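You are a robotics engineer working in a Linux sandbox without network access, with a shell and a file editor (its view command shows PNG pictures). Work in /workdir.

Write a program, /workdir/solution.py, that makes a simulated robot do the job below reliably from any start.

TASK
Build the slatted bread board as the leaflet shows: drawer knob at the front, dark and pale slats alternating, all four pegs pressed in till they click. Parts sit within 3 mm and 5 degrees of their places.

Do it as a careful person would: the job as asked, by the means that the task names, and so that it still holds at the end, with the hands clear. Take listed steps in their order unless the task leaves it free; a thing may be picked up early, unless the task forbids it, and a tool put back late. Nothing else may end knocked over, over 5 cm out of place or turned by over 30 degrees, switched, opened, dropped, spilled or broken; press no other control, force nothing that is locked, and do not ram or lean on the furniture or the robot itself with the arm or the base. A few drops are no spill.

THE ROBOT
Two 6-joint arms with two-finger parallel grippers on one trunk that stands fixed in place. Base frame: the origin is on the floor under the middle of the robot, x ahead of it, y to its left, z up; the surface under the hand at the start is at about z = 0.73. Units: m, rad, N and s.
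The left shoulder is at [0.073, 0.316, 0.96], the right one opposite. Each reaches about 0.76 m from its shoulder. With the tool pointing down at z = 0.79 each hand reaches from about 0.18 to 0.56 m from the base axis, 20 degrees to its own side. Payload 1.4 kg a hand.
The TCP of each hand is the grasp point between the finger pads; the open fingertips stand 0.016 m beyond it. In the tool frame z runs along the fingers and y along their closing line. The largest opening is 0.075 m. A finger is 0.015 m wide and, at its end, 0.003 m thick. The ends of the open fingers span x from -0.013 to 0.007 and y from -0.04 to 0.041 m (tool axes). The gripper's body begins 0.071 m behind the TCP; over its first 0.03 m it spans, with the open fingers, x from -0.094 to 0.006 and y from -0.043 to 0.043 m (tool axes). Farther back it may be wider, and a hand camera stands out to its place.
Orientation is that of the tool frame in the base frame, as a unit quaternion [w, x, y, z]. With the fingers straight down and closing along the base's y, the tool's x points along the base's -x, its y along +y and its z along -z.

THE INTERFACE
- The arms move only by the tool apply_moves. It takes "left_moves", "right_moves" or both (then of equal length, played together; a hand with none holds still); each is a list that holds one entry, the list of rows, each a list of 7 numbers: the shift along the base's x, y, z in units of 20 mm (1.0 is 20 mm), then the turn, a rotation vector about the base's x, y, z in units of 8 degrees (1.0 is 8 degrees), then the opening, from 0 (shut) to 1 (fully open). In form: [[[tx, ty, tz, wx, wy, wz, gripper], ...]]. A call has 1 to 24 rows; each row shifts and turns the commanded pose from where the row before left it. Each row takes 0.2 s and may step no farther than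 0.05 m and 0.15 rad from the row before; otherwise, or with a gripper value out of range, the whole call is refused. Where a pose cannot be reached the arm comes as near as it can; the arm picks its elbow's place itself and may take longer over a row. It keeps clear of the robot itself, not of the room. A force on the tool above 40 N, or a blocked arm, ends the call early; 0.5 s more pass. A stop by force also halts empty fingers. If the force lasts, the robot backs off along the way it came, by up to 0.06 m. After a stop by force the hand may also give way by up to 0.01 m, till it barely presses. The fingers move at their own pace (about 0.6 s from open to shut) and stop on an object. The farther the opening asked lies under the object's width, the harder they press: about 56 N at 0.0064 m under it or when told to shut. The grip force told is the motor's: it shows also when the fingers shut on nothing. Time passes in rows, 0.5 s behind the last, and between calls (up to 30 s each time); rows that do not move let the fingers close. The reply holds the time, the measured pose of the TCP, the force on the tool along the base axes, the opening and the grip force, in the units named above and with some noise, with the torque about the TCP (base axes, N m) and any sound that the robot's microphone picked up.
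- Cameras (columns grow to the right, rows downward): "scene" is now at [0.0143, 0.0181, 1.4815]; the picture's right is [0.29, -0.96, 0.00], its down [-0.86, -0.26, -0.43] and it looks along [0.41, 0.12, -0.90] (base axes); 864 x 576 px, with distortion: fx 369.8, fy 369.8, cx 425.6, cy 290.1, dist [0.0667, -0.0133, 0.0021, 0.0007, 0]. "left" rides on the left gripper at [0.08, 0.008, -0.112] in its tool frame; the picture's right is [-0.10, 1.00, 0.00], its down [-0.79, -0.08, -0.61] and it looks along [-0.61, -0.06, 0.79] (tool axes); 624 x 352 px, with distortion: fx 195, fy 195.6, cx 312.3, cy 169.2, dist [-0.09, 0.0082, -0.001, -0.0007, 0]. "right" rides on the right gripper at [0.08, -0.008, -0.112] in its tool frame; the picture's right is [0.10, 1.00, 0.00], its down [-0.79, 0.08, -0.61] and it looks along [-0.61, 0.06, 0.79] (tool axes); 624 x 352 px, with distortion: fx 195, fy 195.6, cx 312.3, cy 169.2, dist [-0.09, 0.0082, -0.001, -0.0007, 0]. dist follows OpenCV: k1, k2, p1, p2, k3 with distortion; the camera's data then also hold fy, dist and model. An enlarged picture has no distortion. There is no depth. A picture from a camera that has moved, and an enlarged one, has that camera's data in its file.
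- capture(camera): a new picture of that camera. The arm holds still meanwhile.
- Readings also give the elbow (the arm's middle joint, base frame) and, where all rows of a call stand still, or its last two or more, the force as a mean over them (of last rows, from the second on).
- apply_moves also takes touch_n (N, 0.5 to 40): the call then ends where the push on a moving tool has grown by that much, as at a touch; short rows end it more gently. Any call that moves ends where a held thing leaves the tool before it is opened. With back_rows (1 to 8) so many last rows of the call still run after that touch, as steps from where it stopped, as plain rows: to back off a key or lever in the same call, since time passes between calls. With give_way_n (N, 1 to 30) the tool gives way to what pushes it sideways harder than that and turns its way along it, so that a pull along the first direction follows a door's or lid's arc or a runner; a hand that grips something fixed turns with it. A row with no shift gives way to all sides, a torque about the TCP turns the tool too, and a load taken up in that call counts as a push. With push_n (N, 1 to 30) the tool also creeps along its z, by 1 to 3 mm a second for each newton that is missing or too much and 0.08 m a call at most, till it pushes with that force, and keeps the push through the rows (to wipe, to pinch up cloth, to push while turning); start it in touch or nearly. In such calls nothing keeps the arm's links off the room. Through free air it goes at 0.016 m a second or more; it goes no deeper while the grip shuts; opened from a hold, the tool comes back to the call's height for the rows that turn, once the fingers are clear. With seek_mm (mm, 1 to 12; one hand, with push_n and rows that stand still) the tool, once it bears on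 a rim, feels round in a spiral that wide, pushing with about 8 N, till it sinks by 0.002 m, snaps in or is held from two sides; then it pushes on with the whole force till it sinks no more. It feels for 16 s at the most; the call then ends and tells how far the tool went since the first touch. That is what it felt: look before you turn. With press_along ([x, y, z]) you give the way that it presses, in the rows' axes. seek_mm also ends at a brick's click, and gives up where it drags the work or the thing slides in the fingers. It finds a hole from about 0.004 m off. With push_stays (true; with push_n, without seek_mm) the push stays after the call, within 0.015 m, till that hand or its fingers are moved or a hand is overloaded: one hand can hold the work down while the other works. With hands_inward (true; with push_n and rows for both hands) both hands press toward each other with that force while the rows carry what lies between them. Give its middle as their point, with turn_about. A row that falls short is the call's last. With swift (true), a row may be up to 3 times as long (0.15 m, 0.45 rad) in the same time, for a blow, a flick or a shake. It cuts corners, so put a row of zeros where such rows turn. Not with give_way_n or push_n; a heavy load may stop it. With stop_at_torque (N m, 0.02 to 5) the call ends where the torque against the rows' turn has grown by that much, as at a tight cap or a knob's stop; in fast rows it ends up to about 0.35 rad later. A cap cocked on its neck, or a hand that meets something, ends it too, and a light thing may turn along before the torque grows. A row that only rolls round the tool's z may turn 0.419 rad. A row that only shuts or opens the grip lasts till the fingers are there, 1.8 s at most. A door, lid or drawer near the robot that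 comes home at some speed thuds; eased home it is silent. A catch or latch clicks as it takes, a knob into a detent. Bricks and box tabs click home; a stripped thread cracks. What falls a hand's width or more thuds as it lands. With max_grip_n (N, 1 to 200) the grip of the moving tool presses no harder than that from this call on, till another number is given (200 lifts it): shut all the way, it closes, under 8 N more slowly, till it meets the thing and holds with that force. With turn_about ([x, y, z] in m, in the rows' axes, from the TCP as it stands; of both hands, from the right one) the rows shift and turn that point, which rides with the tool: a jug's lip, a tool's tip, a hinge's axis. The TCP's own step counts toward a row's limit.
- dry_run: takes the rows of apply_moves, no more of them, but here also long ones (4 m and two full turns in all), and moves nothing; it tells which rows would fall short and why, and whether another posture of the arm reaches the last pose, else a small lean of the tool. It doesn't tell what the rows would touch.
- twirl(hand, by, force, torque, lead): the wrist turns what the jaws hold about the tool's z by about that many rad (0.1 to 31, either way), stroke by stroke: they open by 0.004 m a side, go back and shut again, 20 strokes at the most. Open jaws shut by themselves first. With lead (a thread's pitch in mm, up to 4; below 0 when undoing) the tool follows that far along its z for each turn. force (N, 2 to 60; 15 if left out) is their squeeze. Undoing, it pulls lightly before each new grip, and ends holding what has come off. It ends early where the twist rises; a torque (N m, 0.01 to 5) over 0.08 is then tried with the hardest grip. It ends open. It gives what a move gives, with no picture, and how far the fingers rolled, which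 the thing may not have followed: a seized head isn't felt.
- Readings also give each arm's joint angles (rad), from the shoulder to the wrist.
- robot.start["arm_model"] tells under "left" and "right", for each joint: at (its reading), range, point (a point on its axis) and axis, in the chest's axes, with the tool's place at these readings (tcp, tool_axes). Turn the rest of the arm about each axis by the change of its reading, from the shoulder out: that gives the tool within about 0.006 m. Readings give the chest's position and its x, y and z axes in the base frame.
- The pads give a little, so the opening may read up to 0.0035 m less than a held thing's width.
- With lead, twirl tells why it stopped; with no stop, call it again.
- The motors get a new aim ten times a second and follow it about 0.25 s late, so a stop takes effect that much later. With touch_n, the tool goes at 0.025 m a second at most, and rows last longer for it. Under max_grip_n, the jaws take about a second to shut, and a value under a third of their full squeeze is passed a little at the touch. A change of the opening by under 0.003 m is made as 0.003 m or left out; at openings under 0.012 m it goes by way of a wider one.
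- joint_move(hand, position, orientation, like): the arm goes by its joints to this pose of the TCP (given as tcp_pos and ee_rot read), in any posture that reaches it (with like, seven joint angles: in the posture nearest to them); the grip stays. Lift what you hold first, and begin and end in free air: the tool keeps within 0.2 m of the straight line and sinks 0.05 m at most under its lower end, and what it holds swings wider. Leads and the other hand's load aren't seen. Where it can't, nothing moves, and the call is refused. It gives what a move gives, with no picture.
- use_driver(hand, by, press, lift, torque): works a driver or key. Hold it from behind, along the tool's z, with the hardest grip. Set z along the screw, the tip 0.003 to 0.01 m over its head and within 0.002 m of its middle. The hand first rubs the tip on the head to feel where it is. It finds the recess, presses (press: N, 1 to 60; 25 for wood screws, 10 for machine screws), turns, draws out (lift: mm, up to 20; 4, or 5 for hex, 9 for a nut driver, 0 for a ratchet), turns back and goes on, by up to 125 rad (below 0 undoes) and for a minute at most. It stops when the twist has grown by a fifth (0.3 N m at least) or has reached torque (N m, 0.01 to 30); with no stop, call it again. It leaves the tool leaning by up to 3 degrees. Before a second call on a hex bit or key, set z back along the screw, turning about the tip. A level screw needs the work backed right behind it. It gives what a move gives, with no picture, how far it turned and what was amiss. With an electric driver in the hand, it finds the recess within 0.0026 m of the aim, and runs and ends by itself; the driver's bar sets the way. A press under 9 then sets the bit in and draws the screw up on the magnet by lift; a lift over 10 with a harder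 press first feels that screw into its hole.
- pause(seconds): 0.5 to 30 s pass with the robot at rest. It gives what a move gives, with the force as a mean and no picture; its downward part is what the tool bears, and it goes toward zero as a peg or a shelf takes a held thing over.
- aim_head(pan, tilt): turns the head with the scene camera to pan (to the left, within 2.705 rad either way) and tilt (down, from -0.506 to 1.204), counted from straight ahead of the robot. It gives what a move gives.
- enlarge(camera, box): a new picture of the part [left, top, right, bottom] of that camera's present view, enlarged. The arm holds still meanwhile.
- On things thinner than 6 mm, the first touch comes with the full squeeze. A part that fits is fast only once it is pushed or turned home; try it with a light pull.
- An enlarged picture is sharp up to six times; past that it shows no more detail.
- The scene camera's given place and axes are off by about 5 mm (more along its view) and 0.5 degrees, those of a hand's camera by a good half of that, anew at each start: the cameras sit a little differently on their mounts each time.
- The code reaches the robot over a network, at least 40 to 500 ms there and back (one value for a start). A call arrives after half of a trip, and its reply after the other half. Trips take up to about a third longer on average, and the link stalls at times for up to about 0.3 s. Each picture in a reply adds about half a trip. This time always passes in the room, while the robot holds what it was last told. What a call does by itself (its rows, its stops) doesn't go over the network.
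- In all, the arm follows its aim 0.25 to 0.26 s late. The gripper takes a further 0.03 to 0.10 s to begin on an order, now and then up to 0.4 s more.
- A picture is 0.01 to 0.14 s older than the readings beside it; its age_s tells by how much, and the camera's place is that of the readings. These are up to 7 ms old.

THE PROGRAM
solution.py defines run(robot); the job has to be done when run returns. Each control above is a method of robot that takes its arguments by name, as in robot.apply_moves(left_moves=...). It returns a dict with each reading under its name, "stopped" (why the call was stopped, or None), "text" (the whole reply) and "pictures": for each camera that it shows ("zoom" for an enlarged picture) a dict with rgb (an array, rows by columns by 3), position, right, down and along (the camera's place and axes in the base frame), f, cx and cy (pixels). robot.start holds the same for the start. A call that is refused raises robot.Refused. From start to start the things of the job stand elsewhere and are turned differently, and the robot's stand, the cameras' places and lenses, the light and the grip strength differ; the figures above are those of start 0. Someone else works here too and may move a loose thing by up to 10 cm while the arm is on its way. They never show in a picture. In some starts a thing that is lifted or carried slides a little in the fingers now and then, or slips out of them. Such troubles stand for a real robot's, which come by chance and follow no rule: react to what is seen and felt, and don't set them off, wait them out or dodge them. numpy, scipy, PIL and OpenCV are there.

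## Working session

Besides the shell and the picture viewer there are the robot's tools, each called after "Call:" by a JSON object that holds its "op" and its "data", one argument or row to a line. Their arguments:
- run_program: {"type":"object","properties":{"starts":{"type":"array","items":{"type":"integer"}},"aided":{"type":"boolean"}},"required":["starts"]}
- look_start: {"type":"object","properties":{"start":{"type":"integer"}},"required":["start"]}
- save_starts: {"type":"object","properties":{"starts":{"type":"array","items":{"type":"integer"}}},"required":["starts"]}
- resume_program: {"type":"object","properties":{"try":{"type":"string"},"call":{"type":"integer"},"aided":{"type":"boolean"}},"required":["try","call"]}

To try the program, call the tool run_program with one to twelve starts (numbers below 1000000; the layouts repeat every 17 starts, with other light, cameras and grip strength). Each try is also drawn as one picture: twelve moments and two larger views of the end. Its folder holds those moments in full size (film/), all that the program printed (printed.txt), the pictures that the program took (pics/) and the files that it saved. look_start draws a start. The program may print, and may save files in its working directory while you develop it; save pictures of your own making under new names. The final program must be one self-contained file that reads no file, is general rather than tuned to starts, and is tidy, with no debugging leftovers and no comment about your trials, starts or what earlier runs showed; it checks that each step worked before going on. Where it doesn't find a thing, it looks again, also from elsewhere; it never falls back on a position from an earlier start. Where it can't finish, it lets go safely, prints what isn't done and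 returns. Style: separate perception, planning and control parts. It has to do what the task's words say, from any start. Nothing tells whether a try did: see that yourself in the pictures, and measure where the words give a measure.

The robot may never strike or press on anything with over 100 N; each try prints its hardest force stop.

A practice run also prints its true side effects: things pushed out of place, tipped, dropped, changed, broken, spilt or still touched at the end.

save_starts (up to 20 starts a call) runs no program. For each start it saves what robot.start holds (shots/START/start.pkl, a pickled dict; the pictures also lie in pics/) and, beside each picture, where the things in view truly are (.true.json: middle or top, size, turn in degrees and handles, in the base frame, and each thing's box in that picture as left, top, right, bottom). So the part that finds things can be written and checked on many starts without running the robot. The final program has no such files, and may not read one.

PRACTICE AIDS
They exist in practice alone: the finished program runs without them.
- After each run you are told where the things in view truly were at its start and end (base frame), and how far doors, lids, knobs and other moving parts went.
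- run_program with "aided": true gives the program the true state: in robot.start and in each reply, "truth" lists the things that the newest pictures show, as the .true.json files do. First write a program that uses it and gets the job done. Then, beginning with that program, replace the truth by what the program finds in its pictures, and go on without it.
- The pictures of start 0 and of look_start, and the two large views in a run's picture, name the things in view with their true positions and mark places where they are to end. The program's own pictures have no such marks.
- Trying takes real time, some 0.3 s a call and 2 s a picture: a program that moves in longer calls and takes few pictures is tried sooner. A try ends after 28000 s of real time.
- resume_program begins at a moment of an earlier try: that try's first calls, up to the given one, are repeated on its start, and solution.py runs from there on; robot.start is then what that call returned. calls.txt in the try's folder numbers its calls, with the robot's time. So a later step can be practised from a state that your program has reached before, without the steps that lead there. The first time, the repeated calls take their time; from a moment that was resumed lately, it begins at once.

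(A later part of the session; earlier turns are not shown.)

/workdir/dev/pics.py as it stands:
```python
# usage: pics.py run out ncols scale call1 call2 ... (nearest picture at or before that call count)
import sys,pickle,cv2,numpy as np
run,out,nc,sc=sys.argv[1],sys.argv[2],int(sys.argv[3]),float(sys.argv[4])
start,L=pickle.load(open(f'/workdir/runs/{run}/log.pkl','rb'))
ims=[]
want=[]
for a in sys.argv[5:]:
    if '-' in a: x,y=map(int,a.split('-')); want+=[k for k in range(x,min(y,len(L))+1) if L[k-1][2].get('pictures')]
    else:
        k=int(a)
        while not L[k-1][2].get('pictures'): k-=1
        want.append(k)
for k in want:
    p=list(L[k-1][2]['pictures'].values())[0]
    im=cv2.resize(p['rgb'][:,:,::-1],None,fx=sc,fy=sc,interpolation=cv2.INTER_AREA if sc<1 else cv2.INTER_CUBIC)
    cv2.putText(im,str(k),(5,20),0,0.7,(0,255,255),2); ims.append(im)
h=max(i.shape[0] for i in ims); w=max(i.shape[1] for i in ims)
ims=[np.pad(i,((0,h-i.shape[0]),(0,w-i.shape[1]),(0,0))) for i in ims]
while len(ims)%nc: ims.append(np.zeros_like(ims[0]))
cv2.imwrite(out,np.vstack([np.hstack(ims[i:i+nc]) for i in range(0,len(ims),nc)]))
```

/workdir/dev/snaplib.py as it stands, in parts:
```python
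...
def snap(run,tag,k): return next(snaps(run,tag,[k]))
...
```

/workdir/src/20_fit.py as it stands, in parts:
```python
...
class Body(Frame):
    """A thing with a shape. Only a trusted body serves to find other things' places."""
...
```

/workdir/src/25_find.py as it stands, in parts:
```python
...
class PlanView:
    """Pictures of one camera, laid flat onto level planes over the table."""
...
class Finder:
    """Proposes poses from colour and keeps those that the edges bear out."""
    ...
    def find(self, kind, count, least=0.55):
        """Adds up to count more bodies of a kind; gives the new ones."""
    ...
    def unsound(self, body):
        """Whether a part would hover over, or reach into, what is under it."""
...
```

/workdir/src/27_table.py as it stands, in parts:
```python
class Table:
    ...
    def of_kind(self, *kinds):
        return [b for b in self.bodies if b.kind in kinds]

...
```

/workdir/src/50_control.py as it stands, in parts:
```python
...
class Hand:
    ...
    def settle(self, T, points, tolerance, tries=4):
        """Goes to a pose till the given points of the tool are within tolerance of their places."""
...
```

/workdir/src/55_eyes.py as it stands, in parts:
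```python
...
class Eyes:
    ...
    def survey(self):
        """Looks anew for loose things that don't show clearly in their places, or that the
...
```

View /workdir/tmp/a.png

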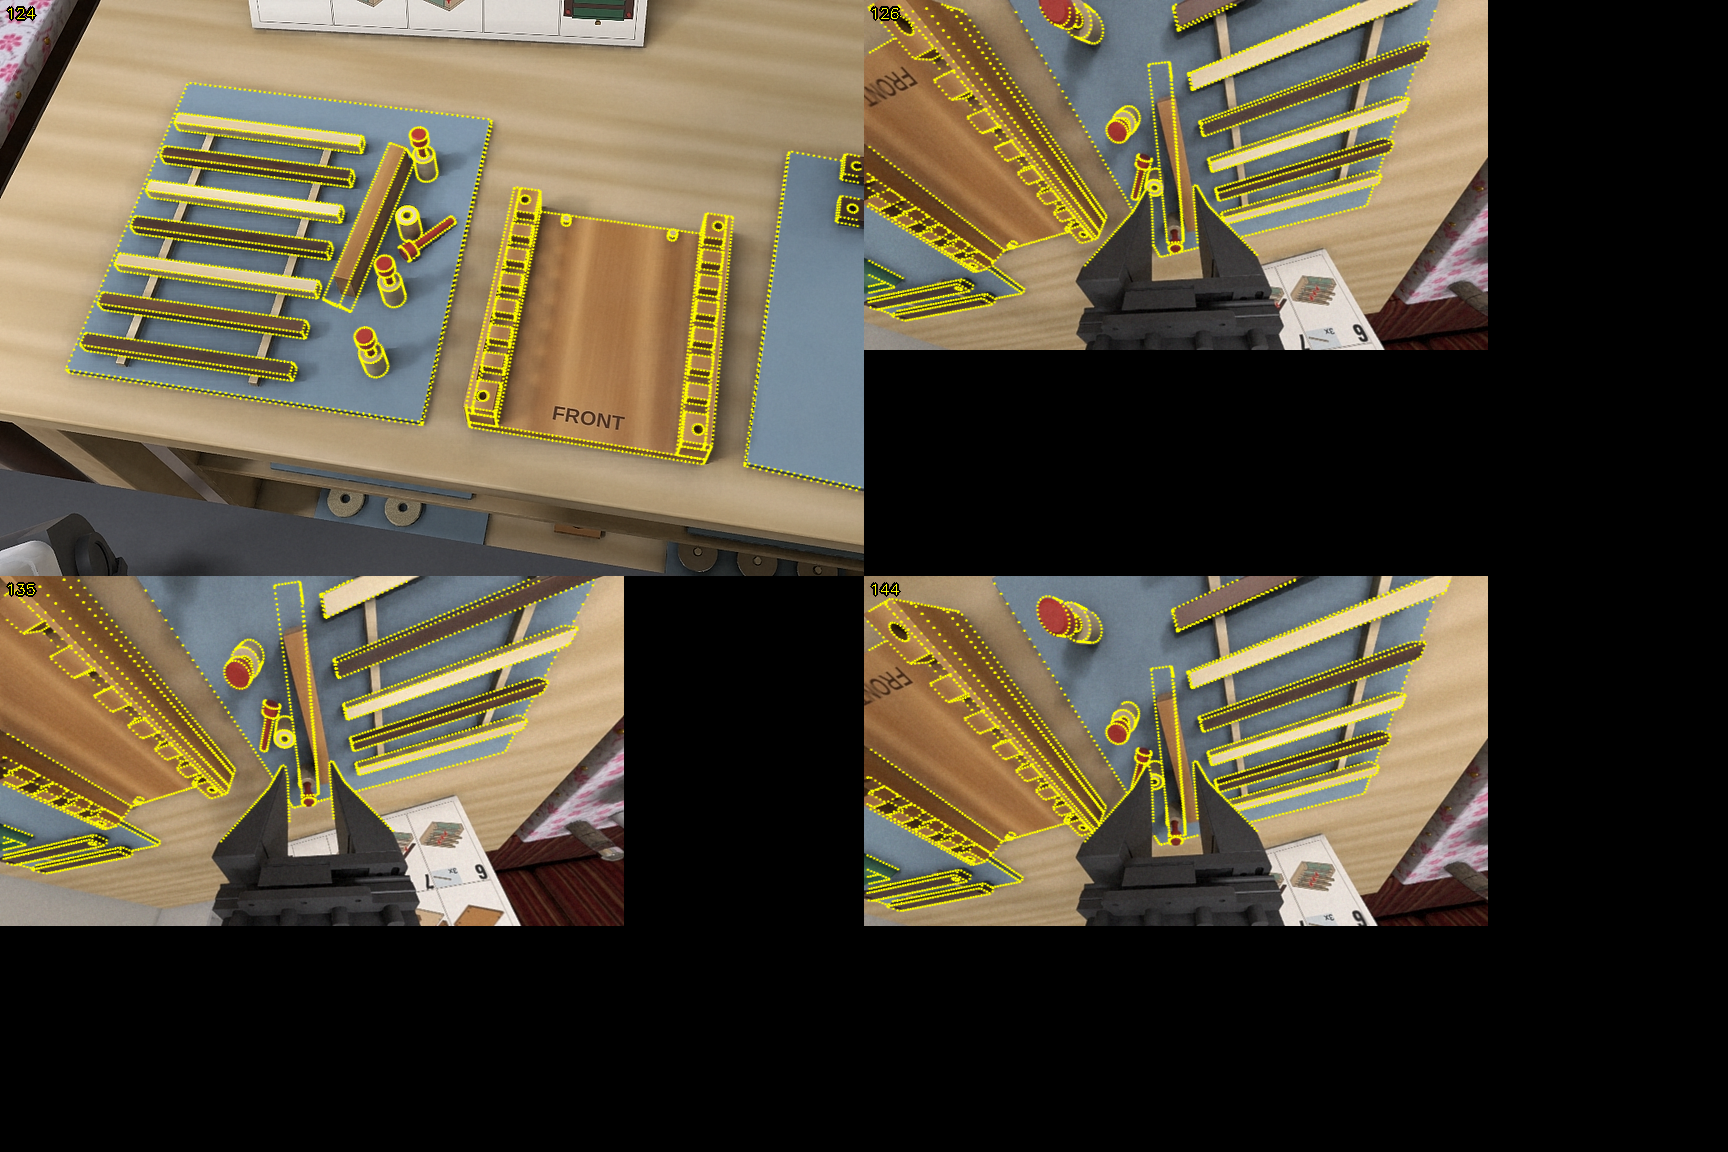

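```bash
cd /workdir; cat src/20_fit.py
```

```text
# ---------------------------------------------------------------------------
# Perception: fitting edge models to pictures
# ---------------------------------------------------------------------------

class Frame:
    """A pose that rides on a parent frame, or on the room if it has none."""

    def __init__(self, local, parent=None):
        self.local, self.parent = local.copy(), parent

    @property
    def T(self):
        return self.local if self.parent is None else self.parent.T @ self.local

    def put(self, T):
        self.local = T.copy() if self.parent is None else inverse(self.parent.T) @ T

    def ride_on(self, parent):
        T = self.T
        self.parent = parent
        self.put(T)

    def chain(self):
        return [self] + (self.parent.chain() if self.parent else [])


PROBE_GRID = np.array(list(itertools.product((0, 0.5, 1), np.linspace(0, 1, 7), (0, 1))))


class Body(Frame):
    """A thing with a shape. Only a trusted body serves to find other things' places."""

    def __init__(self, kind, local, parent=None, shape=None, trusted=True):
        super().__init__(local, parent)
        self.kind, self.trusted, self.misses = kind, trusted, 0
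        self.shape = shape or SHAPES[kind]

    @property
    def corners(self):
        return carry(self.T, self.shape.corners)

    @property
    def probes(self):
        """A coarse grid of points through the body."""
        low, high = self.shape.bounds
        return carry(self.T, low + (high - low) * PROBE_GRID)

    @property
    def centre(self):
        return carry(self.T, np.mean(self.shape.bounds, 0))


def camera_pose(picture):
    u, _, vt = np.linalg.svd(np.c_[picture["right"], picture["down"], picture["along"]])
    return pose(picture["position"], u @ vt)


class View:
    """An undistorted picture and the frame of the camera that took it."""

    def __init__(self, picture, frame):
        self.frame, self.rgb = frame, picture["rgb"]
        self.image = cv2.GaussianBlur(self.rgb.astype(np.float32), (0, 0), 0.7)
        self.f = float(picture["f"])
        self.middle = np.array([picture["cx"], picture["cy"]], float)
        self.size = np.array(self.rgb.shape[1::-1])

    def project(self, points):
        local = carry(inverse(self.frame.T), points)
        depth = local[..., 2]
        return local[..., :2] / np.maximum(depth, 1e-3)[..., None] * self.f + self.middle, depth

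    def shows(self, points, margin=3):
        uv, depth = self.project(points)
        return (depth > 0.02) & ((uv > margin) & (uv < self.size - 1 - margin)).all(-1)

    def rays(self, uv):
        """Directions through pixels, scaled to unit depth."""
        return np.c_[(uv - self.middle) / self.f, np.ones(len(uv))] @ self.frame.T[:3, :3].T

    def sample(self, uv):
        uv = uv.astype(np.float32)
        return cv2.remap(self.image, uv[..., 0], uv[..., 1], cv2.INTER_LINEAR,
                         borderMode=cv2.BORDER_REPLICATE)


def cast(origin, rays, bodies):
    """Depth, shaded colour and body number (-1: table) that each ray meets first."""
    depth = np.where(rays[:, 2] < -1e-3, (TABLE_Z - origin[2]) / np.minimum(rays[:, 2], -1e-3), 9.0)
    colour = np.tile(np.array(COLOURS["table"], float), (len(rays), 1))
    owner = np.full(len(rays), -1)
    for number, body in enumerate(bodies):
        T = body.T
        start, local = (origin - T[:3, 3]) @ T[:3, :3], rays @ T[:3, :3]
        reciprocal = 1 / np.where(np.abs(local) < 1e-9, 1e-9, local)

        def through(low, high, among):
            a, b = (low - start) * reciprocal[among], (high - start) * reciprocal[among]
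            enter, leave = np.minimum(a, b).max(1), np.maximum(a, b).min(1)
            return among[(enter <= leave) & (leave > 0) & (enter < depth[among])]

        near = through(*body.shape.bounds, np.arange(len(rays)))
        for planes, albedo, low, high in body.shape.solids if len(near) else ():
            some = through(low, high, near)
            if not len(some):
                continue
            slope = local[some] @ planes[:, :3].T
            slope[np.abs(slope) < 1e-9] = 1e-9
            t = -(planes[:, :3] @ start + planes[:, 3]) / slope
            entries = np.where(slope < 0, t, -np.inf)
            enter, leave = entries.max(1), np.where(slope > 0, t, np.inf).min(1)
            hit = (enter <= leave) & (enter > 0) & (enter < depth[some])
            rise = planes[entries.argmax(1)[hit], :3] @ T[2, :3]
            some = some[hit]
            depth[some], owner[some] = enter[hit], number
            colour[some] = albedo * (0.62 + 0.38 * rise)[:, None]
    return depth, colour, owner


def outline_points(view, body, gap):
    """Points about gap pixels apart on all edges of a body, with tangents, in its frame."""
    shape, to_camera = body.shape, inverse(view.frame.T) @ body.T
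    eye = inverse(to_camera)[:3, 3]
    lines = list(shape.lines)
    for foot, top, radius in shape.tubes:
        axis = unit(top - foot)
        toward = (eye - foot) - axis * ((eye - foot) @ axis)
        sine = radius / max(np.linalg.norm(toward), 1e-6)
        for side in (-1, 1) if sine < 0.9 else ():
            out = unit(toward) * sine + side * np.sqrt(1 - sine ** 2) * np.cross(axis, unit(toward))
            lines.append((foot + out * radius, top + out * radius))
    points, tangents = [], []
    if lines:
        ends = np.array(lines)
        seen = carry(to_camera, ends)
        scale = view.f / np.maximum(seen[..., 2].mean(1), 0.08)
        along = ends[:, 1] - ends[:, 0]
        counts = np.clip(np.linalg.norm(along, axis=1) * scale / gap, 1, 60).astype(int)
        line = np.repeat(np.arange(len(lines)), counts)
        part = (np.concatenate([np.arange(n) for n in counts]) + 0.5) / counts[line]
        points.append(ends[line, 0] + part[:, None] * along[line])
        tangents.append(unit(along)[line])
    for centre, across, radius in shape.rings:
        size = radius * view.f / max(carry(to_camera, centre)[2], 0.05)
        if size > 2.5:
            count = int(np.clip(9 * size / gap, 8, 28))
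            a = np.arange(count) * 2 * np.pi / count
            points.append(centre + radius * np.c_[np.cos(a), np.sin(a)] @ across.T)
            tangents.append(np.c_[-np.sin(a), np.cos(a)] @ across.T)
    if not points:
        return np.zeros((0, 3)), np.zeros((0, 3))
    return np.vstack(points), np.vstack(tangents)


CONTRAST = np.array([[0.33, 0.34, 0.33], [1.1, 0.0, -1.1], [-0.8, 1.6, -0.8]])
RECESS_SHADE = 0.3


class Edges:
    """The model edges that a view should show, and how strong an edge the
    picture has at each distance up to reach pixels from them."""

    def __init__(self, view, bodies, measured, reach, gap):
        self.view, self.reach, self.bodies = view, reach, bodies
        local, heading, world, ahead, owner = [], [], [], [], []
        for body in measured:
            points, tangents = outline_points(view, body, gap)
            local.append(points)
            heading.append(tangents)
            world.append(carry(body.T, points))
            ahead.append(carry(body.T, points + 1e-4 * tangents))
            owner.append(np.full(len(points), bodies.index(body)))
        local, heading, world, ahead, owner = map(np.concatenate, (local, heading, world, ahead, owner))
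        uv, depth = view.project(world)
        along = view.project(ahead)[0] - uv
        steep = np.linalg.norm(along, axis=1) < 0.25e-4 * view.f / np.maximum(depth, 1e-3)
        keep = view.shows(world) & ~steep
        local, heading, owner, uv, depth = (x[keep] for x in (local, heading, owner, uv, depth))
        normal = unit(along[keep]) @ np.array([[0.0, 1.0], [-1.0, 0.0]])

        sides = np.vstack([uv + k * normal for k in (-2.2, -0.5, 0.5, 2.2)])
        met, colour, met_owner = cast(view.frame.T[:3, 3], view.rays(sides), bodies)
        met, met_owner = met.reshape(4, -1), met_owner.reshape(4, -1)
        shade = np.log(colour + 12).reshape(4, -1, 3) @ CONTRAST.T
        built = np.array([b.kind != "mat" for b in bodies] + [False])[met_owner]
        shade[..., 0] -= RECESS_SHADE * (built & (met > depth + 5 * MM))
        step, wide_step = shade[2] - shade[1], shade[3] - shade[0]
        slack = 0.7 * MM + 3 * depth / view.f
        on_it = ((met_owner[1:3] == owner) & (np.abs(met[1:3] - depth) < 3 * slack)).any(0)
        hiding = np.array([b.kind == "robot" for b in bodies] + [False])[met_owner].any(0)
        keep = (on_it & (met[1:3].min(0) > depth - 3 * slack) & ~hiding
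                & (np.linalg.norm(step, axis=1) > 0.1)
                & (np.linalg.norm(wide_step - step, axis=1) < 0.6 * np.linalg.norm(step, axis=1)))
        self.local, self.heading, self.owner = local[keep], heading[keep], owner[keep]
        self.uv, self.normal, self.depth = uv[keep], normal[keep], depth[keep]
        self.noise = np.hypot(0.5, 0.2 * MM * view.f / self.depth)
        self.strength = self._profiles(step[keep])

    def _profiles(self, step):
        if not len(step):
            return np.zeros((0, 2 * self.reach + 1))
        distances = np.arange(-self.reach - 3, self.reach + 4)
        rgb = self.view.sample(self.uv[:, None] + distances[:, None] * self.normal[:, None])
        change = np.gradient(rgb, axis=1) / (gaussian_filter1d(rgb, 4, axis=1) + 12) @ CONTRAST.T
        wanted = unit(step * (0.7, 1, 1))
        agreeing = np.einsum("ntc,nc->nt", change, wanted)
        purity = agreeing / (np.linalg.norm(change, axis=2) + 1e-6)
        size = np.minimum(np.linalg.norm(step, axis=1), 0.8)[:, None]
        strength = np.maximum(agreeing, 0) * np.clip(purity / 0.6, 0, 1) / (0.2 * size)
        return strength[:, 3:-3]

    def peaks(self, count=4):
        """Distances and weights of the strongest edges across each model point."""
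        s = self.strength
        before, here, after = s[:, :-2], s[:, 1:-1], s[:, 2:]
        height = np.where((here > before) & (here >= after) & (here > 0.15), here, 0)
        best = np.argsort(-height, axis=1)[:, :count]
        before, here, after, height = (np.take_along_axis(x, best, 1)
                                       for x in (before, here, after, height))
        fine = 0.5 * (after - before) / np.maximum(2 * here - before - after, 1e-6)
        return best + 1 - self.reach + np.clip(fine, -0.5, 0.5), np.tanh(1.5 * height)

    def linearise(self, frames):
        """How far the points have moved across their edges, and the derivative by the frames."""
        poses = np.array([b.T for b in self.bodies])[self.owner]
        world = np.einsum("nij,nj->ni", poses[:, :3, :3], self.local) + poses[:, :3, 3]
        uv, depth = self.view.project(world)
        moved = ((uv - self.uv) * self.normal).sum(1)
        slope = np.c_[self.normal * self.view.f, -((uv - self.view.middle) * self.normal).sum(1)]
        slope = (slope / np.maximum(depth, 0.02)[:, None]) @ self.view.frame.T[:3, :3].T
        jacobian = np.zeros((len(world), 6 * len(frames)))
        for k, frame in enumerate(frames):
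            sign = np.array([frame in b.chain() for b in self.bodies], float)[self.owner]
            sign -= frame in self.view.frame.chain()
            some = np.flatnonzero(sign)
            T, pull = frame.T, slope[some] * sign[some, None]
            jacobian[some, 6 * k:6 * k + 3] = pull @ T[:3, :3]
            jacobian[some, 6 * k + 3:6 * k + 6] = np.cross(world[some] - T[:3, 3], pull) @ T[:3, :3]
        return moved, jacobian


class Fit:
    """Moves the free frames till the bodies' edges lie on those of the pictures.

    free maps each frame to the spread of its present pose, which is its prior.
    """

    def __init__(self, views, bodies, free, measured=None):
        self.views, self.bodies, self.frames = views, list(bodies), list(free)
        self.measured = list(measured or [b for b in bodies if b.trusted])
        self.priors = [f.local.copy() for f in self.frames]
        self.sigma = np.concatenate([free[f] for f in self.frames] or [[]])
        self.covariance = np.diag(self.sigma ** 2)
        self.edges = []

    def measure(self, reach, gap):
        """reach is the search distance in metres at the depth of the measured bodies."""
        self.edges = []
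        for view in self.views:
            shown = [b for b in self.measured if view.shows(b.probes).any()]
            if shown:
                depth = max(np.median([view.project(b.centre)[1] for b in shown]), 0.1)
                pixels = int(np.clip(reach * view.f / depth, 5, 70))
                self.edges.append(Edges(view, self.bodies, shown, pixels, gap))

    def apply(self, change):
        for frame, six in zip(self.frames, change.reshape(-1, 6)):
            frame.local = frame.local @ nudge(six)

    def strayed(self):
        return np.concatenate([offset(p, f.local) for p, f in zip(self.priors, self.frames)])

    def undo(self):
        for frame, prior in zip(self.frames, self.priors):
            frame.local = prior.copy()

    def search(self, reach, tries=1500):
        """Tries poses drawn from the priors, narrowing down on the best."""
        self.measure(reach, 16)
        random = np.random.default_rng(0)
        jacobians = [e.linearise(self.frames)[1].astype(np.float32) for e in self.edges]
        start = self.strayed()
        draws = random.normal(size=(tries, len(self.sigma))) * self.sigma - start
        draws[0] = 0
        for blur in (0.12, 0.07, 0.04, 0.02):
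            score = -0.5 * (((draws + start) / self.sigma) ** 2).sum(1)
            for e, jacobian in zip(self.edges, jacobians):
                width = max(blur * e.reach, 1.0)
                soft = gaussian_filter1d(np.tanh(1.5 * e.strength), width, axis=1, mode="constant")
                soft = np.pad(np.tanh(soft * (0.6 + 0.8 * width)), ((0, 0), (1, 1)))
                at = np.rint(jacobian @ draws.T.astype(np.float32)).astype(int) + e.reach + 1
                score += np.take_along_axis(soft, np.clip(at, 0, 2 * e.reach + 2), 1).sum(0)
            best = draws[np.argsort(-score)[:tries // 40]]
            parents = best[random.integers(len(best), size=(3, tries))]
            draws = (parents[0] + 0.5 * (parents[1] - parents[2])
                     + random.normal(size=draws.shape) * self.sigma * blur)
            draws[:len(best)] = best
        self.apply(best[0])
        return self

    def refine(self, *reaches):
        for reach in reaches:
            self.measure(reach, 7 if reach < 2 * MM else 12)
            peaks = [e.peaks() for e in self.edges]
            for narrowing in (0.6, 0.45, 0.3, 0.2, 0.12, 0.08):
                normal = np.diag(self.sigma ** -2.0)
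                pull = -self.strayed() / self.sigma ** 2
                for e, (distance, weight) in zip(self.edges, peaks):
                    moved, jacobian = e.linearise(self.frames)
                    width = np.maximum(narrowing * e.reach, 1.6 * e.noise)[:, None]
                    miss = distance - moved[:, None]
                    like = weight * np.exp(-0.5 * (miss / width) ** 2)
                    total = like.sum(1)
                    miss = (like * miss).sum(1) / np.maximum(total, 1e-9)
                    weighted = jacobian.T * (total / (total + 0.25) / (2.5 * e.noise) ** 2)
                    normal += weighted @ jacobian
                    pull += weighted @ miss
                self.covariance = np.linalg.inv(normal)
                self.apply(self.covariance @ pull)
        return self

    def support(self, chosen=lambda edges: edges.owner >= 0):
        """The share of the visible edge points that the pictures bear out, and their count."""
        good = count = 0
        for e in self.edges:
            distance, weight = e.peaks()
            miss = np.abs(distance - e.linearise([])[0][:, None])
            found = ((miss < 2.2 * e.noise[:, None]) & (weight > 0.3)).any(1)[chosen(e)]
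            good, count = good + found.sum(), count + len(found)
        return good / max(count, 1), count

    def quality(self, part):
        """The support for one part; a bar's ends have to be right as well as its sides."""
        share, count = self.support()
        if part.kind not in ("base", "peg"):
            axis = 0 if part.kind == "drawer" else 1
            end = part.shape.bounds[1][axis] - 20 * MM
            ends, seen = self.support(
                lambda e: (np.abs(e.local[:, axis]) > end) & (np.abs(e.heading[:, axis]) < 0.7))
            share = min(share, ends + 0.15) if seen > 2 else share
        return share if count >= 10 else 0.0
```

```bash
cd /workdir/dev; cat > t95.py <<'E'
from snaplib import *
s=snap('015_start74','survey',124)
old=Finder.try_poses
def tp(self,kind,poses,least):
    poses=list(poses)
    out=[]
    for T in poses:
        b=Body(kind,T); sh=self.settle(b); out.append((round(sh,2),(b.centre*1e3).round().tolist(),round(np.degrees(np.arccos(b.T[2,2]))),self.unsound(b)))
    print(kind,least,sorted(out,reverse=True)[:4])
    return old(self,kind,poses,least)
Finder.try_poses=tp
s.eyes.survey()
b=s.table.of_kind('back')[0]; s.table.bodies.remove(b)
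print('colour'); Finder(PlanView(s.tiles,*s.table.area),s.table.bodies,s.table.racks).find('back',1)
E
python3 t95.py; sed -n '/^270 /,/^335 /p' ../runs/015_start69/notes.txt | grep -v " second \| held \| seen " | cut -c1-150 | head -60
```

```text
back 0.82 [(np.float64(0.65), [444.0, 203.0, 843.0], 8, True), (np.float64(0.41), [450.0, 216.0, 792.0], 89, False), (np.float64(0.1), [463.0, 204.0, 796.0], 22, False)]
back 0.7 [(np.float64(0.77), [448.0, 228.0, 779.0], 19, False), (np.float64(0.74), [458.0, 224.0, 785.0], 22, True), (np.float64(0.65), [444.0, 203.0, 843.0], 8, True), (np.float64(0.63), [436.0, 230.0, 777.0], 16, False)]
colour
back 0.55 [(np.float64(1.0), [473.0, 234.0, 755.0], 0, False), (np.float64(1.0), [473.0, 234.0, 755.0], 0, False), (np.float64(0.47), [473.0, 232.0, 746.0], 90, False)]
274 394 aimed [-0.2  0.2 -0.3  0.3  0.2 -0.3]
276 403 felt [ 0.1 -1.  -0.9  0.1 -1.  -1.3]
277 403 gate 2.30 [-0.6 -0.5  0.3 -0.9 -0.5  0.1 -0.7 -0.5  0.3]
281 411 try 0.77
281 411 try 0.77
281 411 board 0.77 [ 0.7 -0.4  0.  -0.   0.  -0.2] [-0.1  0.1 -0.3]
281 411 check drawer 0.70 [-0.1  0.1  0.3]
281 411 check dark 0.95 [-4.1  0.5  1.8]
281 411 check dark 0.97 [-0.4 -0.  -0.1]
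281 411 check dark 0.99 [ 0.2 -0.  -0. ]
281 411 check dark 0.98 [-0.2  0.   0.1]
281 411 SETBACK a part isn't in its place
285 411 try 0.91
285 411 try 0.91
285 411 board 0.91 [-0.2  0.1  0.   0.   0.  -0. ] [-0.2  0.1 -0. ]
285 411 check drawer 0.71 [-0.   0.1  0.3]
285 411 MOVE dark slat 7 left 12.45 0 False w 12.00 p 0.00
291 433 shut 10.90 [-0.1 -0.5 -0.6  0.3  0.2 -0.2]
296 437 slid? 0.83 [24 28] [-1.5 -0.2  0.6  1.2 -5.6  0.7]
302 445 aimed [ 0.6 -0.6  0.1  0.2 -0.6  0. ]
304 453 felt [-1.5  1.7  1.9 -2.3  1.6  1.7]
305 453 gate 2.30 [-0.9 -0.4  1.  -1.6 -0.4  1.1 -1.7 -0.4  1.1]
309 462 try 0.76
309 462 try 0.76
309 462 board 0.76 [ 0.6 -1.3  0.   0.   0.   0.1] [ 0.1 -0.5  0.2]
309 462 check drawer 0.68 [0.1 0.5 0.1]
309 462 check dark 0.95 [-2.   0.3  1.1]
309 462 SETBACK a part isn't in its place
313 462 try 0.89
313 462 try 0.89
313 462 board 0.89 [-0.2  0.   0.   0.  -0.   0. ] [-0.2  0.   0. ]
313 462 check drawer 0.70 [0.1 0.5 0. ]
313 462 MOVE dark slat 7 left 8.13 15 False w 12.00 p 15.00
319 483 shut 11.40 [-0.9  0.7 -0.2 -0.  -0.1 -0.1]
329 499 aimed [-0.1  0.  -0.9  0.2  0.  -0.1]
331 508 felt [ 0.6 -0.4 -1.6  0.3 -0.4 -2.2]
332 508 gate 2.30 [ 0.3  0.3 -2.6  0.2  0.3 -2.7  0.2  0.3 -2.7]
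336 516 try 0.90
336 516 try 0.90
336 516 board 0.90 [ 0.4 -0.1  0.   0.   0.  -0.1] [ 0.3  0.2 -0.2]
336 516 check drawer 0.72 [-0.2  0.3  0.3]
336 516 check dark 0.98 [ 0.2 -0.  -0. ]
336 516 MOVE pale slat 6 left 0.04 0 False w 12.00 p 0.00
343 526 shut 10.90 [-0.3 -0.8 -0.1  0.2 -0.1  0.1]
353 542 aimed [ 0.1  0.2  0.2  0.2  0.1 -0. ]
355 550 felt [ 0.   0.2 -0.   0.4  0.2 -1. ]
356 550 gate 2.30 [ 0.5 -1.5  0.6  0.3 -1.5 -0.5  0.3 -1.4 -0.4]
358 554 MOVE pale slat 4 left 0.04 0 False w 12.00 p 0.00
365 565 shut 10.90 [ 0.5 -0.9 -0.9  0.1 -0.   0.1]
377 583 aimed [-0.1 -0.3 -0.1 -0.  -0.3 -0.6]
379 591 felt [-1.2  1.  -0.1 -0.3  0.9 -0. ]
380 591 gate 2.30 [-0.3 -0.3  0.3 -0.3 -0.3  0.2 -0.3 -0.3  0.2]
382 594 MOVE pale slat 2 left 0.04 0 False w 12.00 p 0.00
388 603 shut 10.90 [ 0.1 -0.5 -0.6 -0.3  0.1  0.2]
399 616 aimed [ 0.3  0.2 -0.4 -0.4  0.2 -0.2]
401 625 felt [-0.5  0.4  4.3 -1.4  0.4  5.1]
402 625 gate 2.30 [-1.3  0.7  7.2 -2.   0.7  7.7 -1.6  0.7  7.4]
411 636 aimed [ 0.3  0.2  0.4 -0.3  0.2  0.4]
413 644 felt [-0.8  0.3 -0.2 -1.3  0.3 -0.3]
414 644 gate 2.60 [-0.7 -0.5  1.2 -0.8 -0.5  1.3 -0.8 -0.5  1.2]
```

```bash
cd /workdir/dev; (for s in 76 81 84; do nohup python3 snap.py 015_start$s > ../tmp/snap$s.txt 2>&1; done &) ; cat > t96.py <<'E'
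import glob,sys,re
for f in sorted(glob.glob('/workdir/runs/%s_*/notes.txt'%sys.argv[1])):
    out=[];cur=None
    for l in open(f):
        w=l.split()
        if len(w)<3: continue
        if w[2]=='MOVE':
            name=' '.join(w[3:w.index('w')-4]); rest=w[w.index('w')-1]=='True'
            cur=[''.join(x[0] for x in name.split()).upper() if 'slat' not in name else name[0]+name[-1],0,0,0,rest]; out.append(cur)
        if w[2]=='aimed': cur[1]+=1
        if w[2]=='peck': cur[2]+=1
        if w[2]=='press': cur=['P',0,0,0,False]; out.append(cur)
        if w[2]=='pressing': cur[1]+=1
        if w[2]=='SETBACK': out.append(['!',0,0,0,False])
    print(f.split('/')[-2][-2:],' '.join(n+('~' if r else '')+(':%d'%a if a>(2 if n in('BR','D') else 1) else '')+('/%d'%p if p else '') for n,a,p,_,r in out))
E
python3 t96.py 015; cat ../tmp/snap69.txt
```

```text
68 RR~ ! RR~ RR LR BR D d7 d5 d3 d1 p6 p4 p2 RK LK~ LK BRP/2 BLP/2 FRP/3 FLP~ FLP/2 P:4 P:4 P:6 P:6
69 RR LR BR:3 D:4 d7 d5 d3 d1 ! d7 ! d7 p6 p4 p2:2 RK LK~ LK BRP/2 BLP/2 FRP/2 FLP~ FLP/2 ! FLP:2/5 ! FLP~ FLP:2/2 P:3 P:4 P:4 P:6
70 RR~ LR RR~ RR BR D d7 d5 d3 d1 p6 p4 p2 RK LK BRP/2 BLP/2 FRP~ FRP/2 FLP~ FLP/2 P:5 P:4 P:4 P:5
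71 RR LR~ LR BR D d7:2 d5 d3 d1 p6 p4 p2 RK LK~ LK BRP/2 BLP:2/2 FRP/2 FLP/2 P:3 P:4 P:4 P:5
72 LR RR BR D d7 d5:2 d3 d1 p6 p4 p2 RK LK~ LK BRP/2 BLP/2 FRP/2 FLP/3 P:4 P:4 P:5 P:7
73 RR~ ! RR~ RR LR~ LR BR D d7 d5 d3 d1 p6 p4 p2 RK LK~ LK BRP/2 BLP/2 FRP/2 FLP~ FLP/4 P:4 P:4 P:4 P:5
74 LR RR~ RR BR ! BR ! BR ! BR !
76 LR RR BR:5 D ! D ! D d7:2 d5 d3 d1 p6 p4 p2 RK LK~ LK BRP/2 BLP/2 FRP/2 FLP/2 P:3 P:4 P:4 P:6
79 RR~ LR RR~ RR BR:3 D d7 ! d7 d5 d3 d1 p6 p4 p2 RK LK BRP:2/2 BLP/2 FRP/2 FLP~ FLP/2 P:4 P:4 P:5 P:4
81 RR~ LR RR~ ! RR~ RR:2 BR D ! D d7 d5 d3 d1:2 p6 p4 p2 RK~ ! RK LK~ LK BRP:2/2 BLP/2 FRP/2 FLP/1 P:5 P:4 P:6 P:4
83 RR~ LR RR~ RR BR D ! d7 d5 d3 d1 p6 p4 p2 RK LK BRP/2 BLP/1 FRP~ FRP/1 FLP~ FLP/2 P:3 P:4 P:4 P:5
84 RR LR ! LR BR D d7 d5 d3 d1 p6 p4 p2 RK LK~ LK BRP~ BRP/2 BLP~ BLP/7 FRP~ FRP/2 FLP~ FLP/7 P:4 P:4 P:5 P:6
```

```bash
cd /workdir/dev; sed -n '/^572 /,/^745 /p' ../runs/015_start69/notes.txt | grep -v " second \| try \| refit " | cut -c1-170 | head -150; cat ../tmp/snap69.txt
```

```text
572 857 seen keeper 0.94 0.94 [ 1.1  0.4 -0.  -0.   0.  -0. ]
572 857 peck [0.3 0. ] hole [ 2.3 -0.5] gap [-0.1 -1.2] play [-0.5  0.1]
576 863 dip [ 86.5 -98.7  49.1] 0.00 [ 0.2 -1.3  0.6]
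577 864 dip [ 86.4 -98.6  46.8] -0.18 [ 0.8 -0.3  1.6]
578 865 dip [ 86.4 -98.2  44.5] -0.27 [0.2 0.4 1.6]
579 866 dip [ 86.3 -98.   42. ] -0.54 [ 1.6 -0.7  0.3]
579 866 felt [-0.   1.7 12. ]
580 866 gate 16.00 [-0.5  0.8 12.4]
584 871 depth 0.75 [ 87.7 -98.8  32.6]
584 871 MOVE front left peg left 9.89 0 True w 16.00 p 95.00
586 880 seen peg 0.91 0.91 [ 0.5  0.  -0.3  0.   0.4  0. ]
588 882 seen peg 0.84 0.84 [ 0.1  0.   0.  -0.  -0.1 -0. ]
590 886 shut 14.30 [ 0.2  0.2  0.   0.1  0.1 -0. ]
592 888 held 0.72 [39] [-0.3 -0.2 -0.4 -0.  -0.2  0.1]
594 895 held 0.69 [39] [ 0.1  0.  -0.1  0.   0.  -0. ]
594 895 slid? 0.72 [39] [ 0.6 -0.2 -1.3 -0.1 -4.3  0.3]
596 898 STOP stopped in row 5 (left hand): the force on the tool changed by as much as was asked; the c
598 901 MOVE front left peg left 4.25 0 False w 16.00 p 50.00
600 905 seen peg 1.00 1.00 [-0.3  0.  -1.   0.   0.1  0. ]
602 907 seen peg 0.96 0.96 [-0.2  0.  -0.3  0.   0.1 -0. ]
604 910 shut 14.30 [-0.1 -1.4 -0.7  0.2 -0.1 -0.1]
606 912 held 1.00 [22] [-0.4  0.1 -0.2  0.1 -0.3 -0.3]
609 922 seen base 0.92 0.92 [-0.1 -0.4 -0.  -0.  -0.   0. ]
610 922 seen keeper 0.97 0.96 [ 0.2 -0.3 -0.  -0.   0.  -0.2]
610 922 held 0.83 [25 33] [-1.2 -0.1  1.4  0.3  1.5 -0.1]
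613 926 seen keeper 0.99 0.99 [ 1.  -0.3 -0.  -0.   0.   0.4]
613 926 held 0.85 [51 35] [ 0.5 -0.  -0.   0.2 -0.6 -0.1]
614 929 aimed [-0.5  0.   0.9]
615 933 felt [-0.5  1.1 19.4]
616 933 gate 23.20 [ 0.3  0.6 19.7]
620 936 seen keeper 0.94 0.94 [ 3.4  0.5 -0.  -0.   0.  -1.5]
620 936 peck [0.3 0. ] hole [-5.9  0.7] gap [-0.4  4.3] play [0. 0.]
625 941 seen keeper 0.98 0.98 [-3.2  0.4  0.   0.   0.   1.4]
625 941 peck [0.3 0. ] hole [-0.9  0.7] gap [-0.2  5.5] play [ 0.5 -0.1]
626 944 dip [-82.3 -98.4  49.4] 0.00 [0.2 0.  1.1]
627 945 dip [-82.2 -98.   47.3] 0.12 [0.5 0.3 0.5]
628 946 dip [-82.3 -98.7  44.4] -0.62 [-0.2  0.   0.9]
629 947 dip [-82.6 -98.3  42. ] -0.83 [-1.1  0.5  1.2]
629 947 felt [-0.3 -5.4 12. ]
630 947 gate 16.00 [ 0.  -6.2 12.3]
634 952 depth 0.69 [-87.8 -97.4  33.7]
636 958 board 0.85 [ 0.  -0.  -0.   0.   0.   0.1] [0.1 0.1 0. ]
636 958 check drawer 0.73 [-0.7  0.   0.4]
636 958 check keeper 0.73 [-0.9  0.5  0. ]
636 958 check keeper 0.80 [-0.7 -0.   0.5]
636 958 depth 0.85 [87.9 98.8 29.7]
636 958 depth 0.86 [-88.5  99.   33.4]
636 958 depth 0.76 [ 87.9 -97.   29.2]
636 958 depth 0.34 [-87.5 -97.1  25.8]
636 958 SETBACK a part isn't in its place
640 958 board 0.89 [-0.2  0.1 -0.   0.   0.   0. ] [-0.2  0.1  0. ]
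640 958 check drawer 0.70 [-0.1 -0.1  0.2]
640 958 check keeper 0.75 [-1.   0.6 -0.1]
640 958 check keeper 0.96 [-0.8 -0.2  0.5]
640 958 depth 0.93 [87.7 96.5 33.7]
640 958 depth 0.92 [-88.4  99.1  33.3]
640 958 depth 0.68 [ 87.4 -99.7  37.5]
640 958 MOVE front left peg left 0.00 0 False w 16.00 p 15.00
643 974 seen peg 0.90 0.90 [3.6 4.2 0.  0.  0.  0. ]
645 977 seen peg 0.87 0.87 [0.7 0.1 0.  0.  0.  0. ]
647 980 shut 14.60 [-0.4 -1.6 -0.2  0.3 -0.  -0.3]
649 982 held 0.87 [31] [ 0.2 -0.5  0.4 -0.8  0.4 -0. ]
651 984 seen base 0.93 0.93 [-0.7  0.1 -0.   0.   0.  -0. ]
652 984 seen keeper 0.94 0.94 [-0.4 -0.1  0.   0.  -0.   0.3]
652 984 held 0.93 [29  0] [ 0.1 -0.1  0.2 -0.1  0.5  0. ]
655 988 seen keeper 0.96 0.96 [ 0.6 -0.3 -0.  -0.  -0.   0.2]
655 988 held 0.95 [61  0] [-0.2  0.2  0.4  0.4  2.9 -0.1]
657 992 aimed [ 0.   0.2 -0.4]
658 996 felt [-1.4 -1.4 22.6]
659 996 gate 23.20 [-1.  -2.8 23.2]
661 996 seen keeper 0.99 0.99 [ 0.   0.4 -0.  -0.  -0.   0.1]
661 996 peck [0.3 0. ] hole [0.9 0.3] gap [0.2 1.9] play [0. 0.]
662 1000 dip [-85.3 -99.6  51.8] 0.00 [-1.1  1.4 25.7]
663 1001 dip [ -86.7 -101.7   49.7] 0.09 [-1.   1.7 25.8]
664 1002 dip [ -86.9 -102.9   48.3] 0.87 [-1.6  1.9 28.3]
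665 1003 dip [ -86.9 -103.1   47.5] 2.30 [-2.8  3.1 35.6]
669 1005 seen keeper 0.99 0.99 [-0.7  0.6 -0.  -0.  -0.   0.2]
669 1005 peck [0.3 0. ] hole [1.1 0.3] gap [-0.3  2.3] play [0. 0.]
674 1010 seen keeper 0.99 0.99 [ 0.1  0.1 -0.  -0.  -0.   0.3]
674 1010 peck [0.3 0. ] hole [1.1 0.3] gap [-0.3  2.4] play [-0.5  0.1]
675 1013 dip [-84.5 -98.7  51.4] 0.00 [-1.4  1.  25.3]
676 1014 dip [ -85.5 -101.1   49.5] 0.25 [-1.8  2.  26.9]
677 1015 dip [ -86.1 -101.7   47.7] 0.70 [-2.8  1.8 31.2]
678 1016 dip [ -86.4 -101.8   47.2] 2.41 [-1.4  1.5 36.3]
682 1018 seen keeper 0.99 0.99 [-0.4  0.3 -0.  -0.  -0.   0.2]
682 1018 peck [1.7 0. ] hole [1.2 0.4] gap [-1.  3.] play [-0.5  0.1]
687 1023 seen keeper 0.99 0.99 [-0.2  0.1 -0.  -0.  -0.   0.3]
687 1023 peck [1.7 0. ] hole [1.3 0.4] gap [-1.   3.2] play [-0.3 -0.4]
688 1026 dip [-85.  -99.7  50.1] 0.00 [-2.3  1.1 25.3]
689 1027 dip [ -85.1 -100.4   48.8] 0.93 [-0.3  2.6 33.5]
690 1028 STOP stopped in row 2 (left hand): the force on the tool passed its limit at 43 N (the readings
690 1028 SETBACK stopped in row 2 (left hand): the force on the tool passed its limit at 43 N (the readings are from after the stop); the commanded pose is now the measur
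694 1032 seen holder 0.88 0.88 [0.1 0.6 0.  0.  0.  0. ]
694 1032 held 0.93 [29  0] [ 0.  -0.1  0.2 -0.   0.   0. ]
698 1036 seen holder 0.79 0.79 [ 0.4  0.1  0.  -0.   0.   0. ]
698 1036 held 0.97 [61  0] [-0.   0.1  0.2  0.3  0.1 -0.1]
701 1040 aimed [-0.4  0.4 -0.6]
702 1044 felt [ 0.1 -2.4 13.1]
703 1044 gate 14.20 [ 1.1 -2.6 13.9]
710 1053 board 0.88 [ 0.7  0.  -0.   0.   0.  -0.1] [ 0.   0.1 -0.1]
710 1053 check drawer 0.69 [-0.  -0.1  0.2]
710 1053 check keeper 0.76 [-1.   0.5  0.1]
710 1053 check keeper 0.94 [-0.5  0.1  0. ]
710 1053 depth 0.89 [87.8 98.8 29.6]
710 1053 depth 0.95 [-88.5  99.   33.3]
710 1053 depth 0.71 [ 87.8 -96.9  29.3]
710 1053 gone peg [ 0.3 63. ] 0 [279.8 261.4 769. ]
710 1053 found peg [267.7 210.9 736.4] -178.30 [  0.2 -57.1   4.7]
710 1053 MOVE front left peg left 9.89 0 True w 16.00 p 95.00
712 1069 seen peg 0.84 0.84 [ 2.5  0.  -0.1 -0.  -2.   0. ]
714 1072 seen peg 0.65 0.65 [ 0.3  0.   0.5 -0.   0.2 -0. ]
716 1075 shut 14.80 [ 0.7 -0.1  0.2 -0.  -0.1  0. ]
718 1077 held 0.85 [20] [ 0.2 -0.8 -0.  -0.2  0.1 -0.7]
721 1085 held 0.83 [23] [ 0.2 -0.1  0.3 -0.  -0.2 -0.3]
725 1091 MOVE front left peg left 4.25 0 False w 16.00 p 50.00
728 1100 seen peg 1.00 1.00 [ 5.2  0.  -2.7  0.  -7.7 -0. ]
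730 1102 seen peg 0.96 0.96 [ 0.3  0.  -0.4  0.  -0.4 -0. ]
732 1105 shut 14.30 [ 0.4 -0.5 -0.3  0.1  0.1 -0.1]
734 1107 held 1.00 [21] [-0.9 -0.1 -0.3 -0.  -0.4 -0. ]
737 1117 seen base 0.93 0.93 [ 0.9 -1.4  0.   0.  -0.   0.1]
738 1117 seen keeper 0.99 0.99 [ 0.2 -0.2 -0.  -0.   0.  -0.2]
738 1117 held 0.91 [22 34] [-0.6 -0.1  1.3  0.3 -0.1 -0.1]
741 1121 seen keeper 0.99 0.99 [ 0.8 -0.2 -0.   0.   0.   0.4]
741 1121 held 0.82 [49 36] [ 0.8 -0.   0.   0.  -0.8 -0. ]
744 1125 aimed [-0.5 -0.1 -0.3]
745 1129 felt [-1.5 -7.7 27.1]
```

```bash
cd /workdir/dev; cat t53.py; python3 t53.py 015_start69 peg 613 616 620 625 630 634 636 645 649 655 659 665 690 698 703 710 | cut -c1-220; python3 - <<'E'
import pickle,numpy as np
S,L=pickle.load(open('/workdir/runs/015_start69/log.pkl','rb'))
for k in list(range(644,670))+list(range(696,706)):
    n,kw,r=L[k-1]
    if n=='apply_moves': print(k,len(kw['left_moves'][0]),r['left_tcp_pos'],r['left_wrist_force'],r['left_joint angles'],r['left_width'])
E
python3 pics.py 015_start69 ../tmp/a.png 3 0.8 630 634 636 643 655 659 698 703 704
```

```text
# truth of named things relative to the base (base frame: x right, y back)
from lib import *
run,name=sys.argv[1:3]; calls=[]
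for a in sys.argv[3:]: calls+=list(range(int(a.split('-')[0]),int(a.split('-')[-1])+1))
S,L=pickle.load(open(f'/workdir/runs/{run}/log.pkl','rb')); B=None
for k,r in enumerate([S]+[x[2] for x in L]):
    for t in r.get('truth',[]):
        if 'base' in t['name']: B=t
    if k in calls:
        yaw=(B['yaw']+90+90)%180-180; R=rotation(UP*yaw*DEG)
        out=[]
        for t in r.get('truth',[]):
            if name in t['name']:
                p=(np.array(t['centre'])-np.r_[B['centre'][:2],0.73])@R*1e3
                if name=='base': p=np.array(t['centre'])*1e3
                if name=='base' or np.abs(p[:2]).max()<float(os.environ.get('R',140)): out.append('(%.0f %.0f %.0f) y%.0f t%d'%(*p,(t['yaw']-(yaw if name!='base' else 0)+90)%180-90,t['tilt']))
        print(k,L[k-1][0][:5],*out,r.get('heard') or '',r.get('stopped') or '')
613 enlar (89 97 62) y50 t0 (-88 99 64) y0 t1  
616 enlar (89 97 62) y50 t0 (-88 99 64) y0 t1  
620 enlar (89 97 62) y50 t0 (-88 99 64) y0 t1  
625 enlar (89 97 62) y50 t0 (-88 100 64) y0 t2  
630 enlar (89 97 62) y50 t0 (-88 100 64) y0 t2  
634 enlar (89 97 62) y50 t0 (-88 100 64) y0 t2  
636 enlar (89 97 62) y50 t0 (-88 100 64) y0 t2  
645 enlar (89 97 62) y50 t0 (-88 100 64) y0 t2  
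649 enlar (89 97 62) y50 t0 (-88 100 64) y0 t2  
655 enlar (89 97 62) y50 t0 (-88 100 64) y0 t2  
659 enlar (89 97 62) y50 t0 (-88 100 64) y0 t2  
665 apply (89 97 62) y50 t0 (-88 100 64) y0 t2  
690 apply (89 97 62) y50 t0 (-87 100 64) y0 t2  stopped in row 2 (left hand): the force on the tool passed its limit at 43 N (the readings are from after the stop); the commanded pose is now the measured one
698 enlar (89 97 62) y50 t0 (-87 100 64) y0 t2  
703 enlar (89 97 62) y50 t0 (-87 100 64) y0 t2  
710 enlar (89 97 62) y50 t0 (-87 100 64) y0 t2  
644 4 [0.2977, 0.144, 0.8416] [1.2, 0.7, 0.4] [0.55, 0.131, 0.0, 2.244, 0.695, 1.26, -1.552] 0.0283
646 3 [0.2973, 0.1436, 0.8268] [0.7, -0.6, 0.8] [0.552, 0.166, 0.0, 2.276, 0.628, 1.26, -1.55] 0.0283
647 1 [0.2952, 0.1449, 0.8259] [-0.9, 1.0, 0.8] [0.55, 0.166, 0.0, 2.279, 0.63, 1.258, -1.539] 0.0146
648 6 [0.2968, 0.1436, 0.8701] [-1.0, -0.4, 0.0] [0.55, 0.072, 0.0, 2.183, 0.815, 1.258, -1.541] 0.0146
650 3 [0.2897, 0.1374, 0.8723] [-0.6, 0.8, -0.2] [0.728, 0.073, 0.0, 2.182, 0.799, 1.501, -1.374] 0.0146
653 3 [0.2908, 0.1379, 0.8594] [-0.9, -0.8, 0.0] [0.723, 0.098, 0.0, 2.211, 0.744, 1.499, -1.37] 0.0146
656 2 [0.2915, 0.1388, 0.8566] [-0.1, -0.9, 0.5] [0.691, 0.099, 0.0, 2.217, 0.735, 1.452, -1.391] 0.0146
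657 1 [0.2917, 0.1386, 0.8559] [-0.5, 0.4, 0.5] [0.686, 0.101, 0.0, 2.217, 0.735, 1.443, -1.393] 0.0146
658 18 [0.3006, 0.1523, 0.8519] [-1.6, 0.2, 8.9] [0.475, 0.103, 0.0, 2.234, 0.745, 1.187, -1.609] 0.0146
662 2 [0.3001, 0.1526, 0.8503] [-1.1, 1.4, 25.7] [0.469, 0.103, 0.0, 2.241, 0.737, 1.18, -1.609] 0.0146
663 2 [0.2982, 0.1537, 0.8481] [-1.0, 1.7, 25.8] [0.469, 0.105, 0.0, 2.248, 0.735, 1.18, -1.609] 0.0146
664 2 [0.2972, 0.1536, 0.8466] [-1.6, 1.9, 28.3] [0.471, 0.112, 0.0, 2.25, 0.731, 1.18, -1.606] 0.0143
665 2 [0.2972, 0.1537, 0.8458] [-2.8, 3.1, 35.6] [0.471, 0.112, 0.0, 2.253, 0.726, 1.18, -1.606] 0.0146
666 3 [0.3001, 0.1506, 0.852] [-1.4, 1.0, 8.0] [0.475, 0.099, 0.0, 2.238, 0.74, 1.18, -1.614] 0.0146
667 1 [0.3001, 0.1501, 0.8519] [-1.8, 1.8, 9.7] [0.482, 0.103, 0.0, 2.234, 0.742, 1.187, -1.611] 0.0146
696 1 [0.2755, 0.2428, 0.8372] [0.1, -0.5, -0.6] [0.361, -0.082, 0.0, 2.491, 0.672, 1.443, -1.567] 0.0146
699 1 [0.2761, 0.2426, 0.8365] [-1.5, 0.0, 0.4] [0.361, -0.077, 0.0, 2.491, 0.667, 1.445, -1.567] 0.0146
700 1 [0.2764, 0.2431, 0.8364] [-0.5, -0.6, -0.4] [0.354, -0.079, 0.0, 2.491, 0.667, 1.438, -1.573] 0.0146
701 1 [0.2766, 0.2428, 0.8363] [-0.8, 0.1, 0.1] [0.356, -0.077, 0.0, 2.489, 0.667, 1.438, -1.573] 0.0146
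702 18 [0.2838, 0.2583, 0.8313] [-1.4, -0.4, 13.6] [0.094, -0.017, 0.0, 2.456, 0.723, 1.201, -1.845] 0.0146
704 1 [0.284, 0.2588, 0.8287] [-0.4, -0.9, 1.3] [0.094, -0.007, 0.0, 2.457, 0.714, 1.204, -1.843] 0.0226
705 4 [0.2844, 0.2589, 0.8506] [0.0, 0.1, -0.7] [0.093, -0.063, 0.0, 2.407, 0.819, 1.204, -1.845] 0.0226
```

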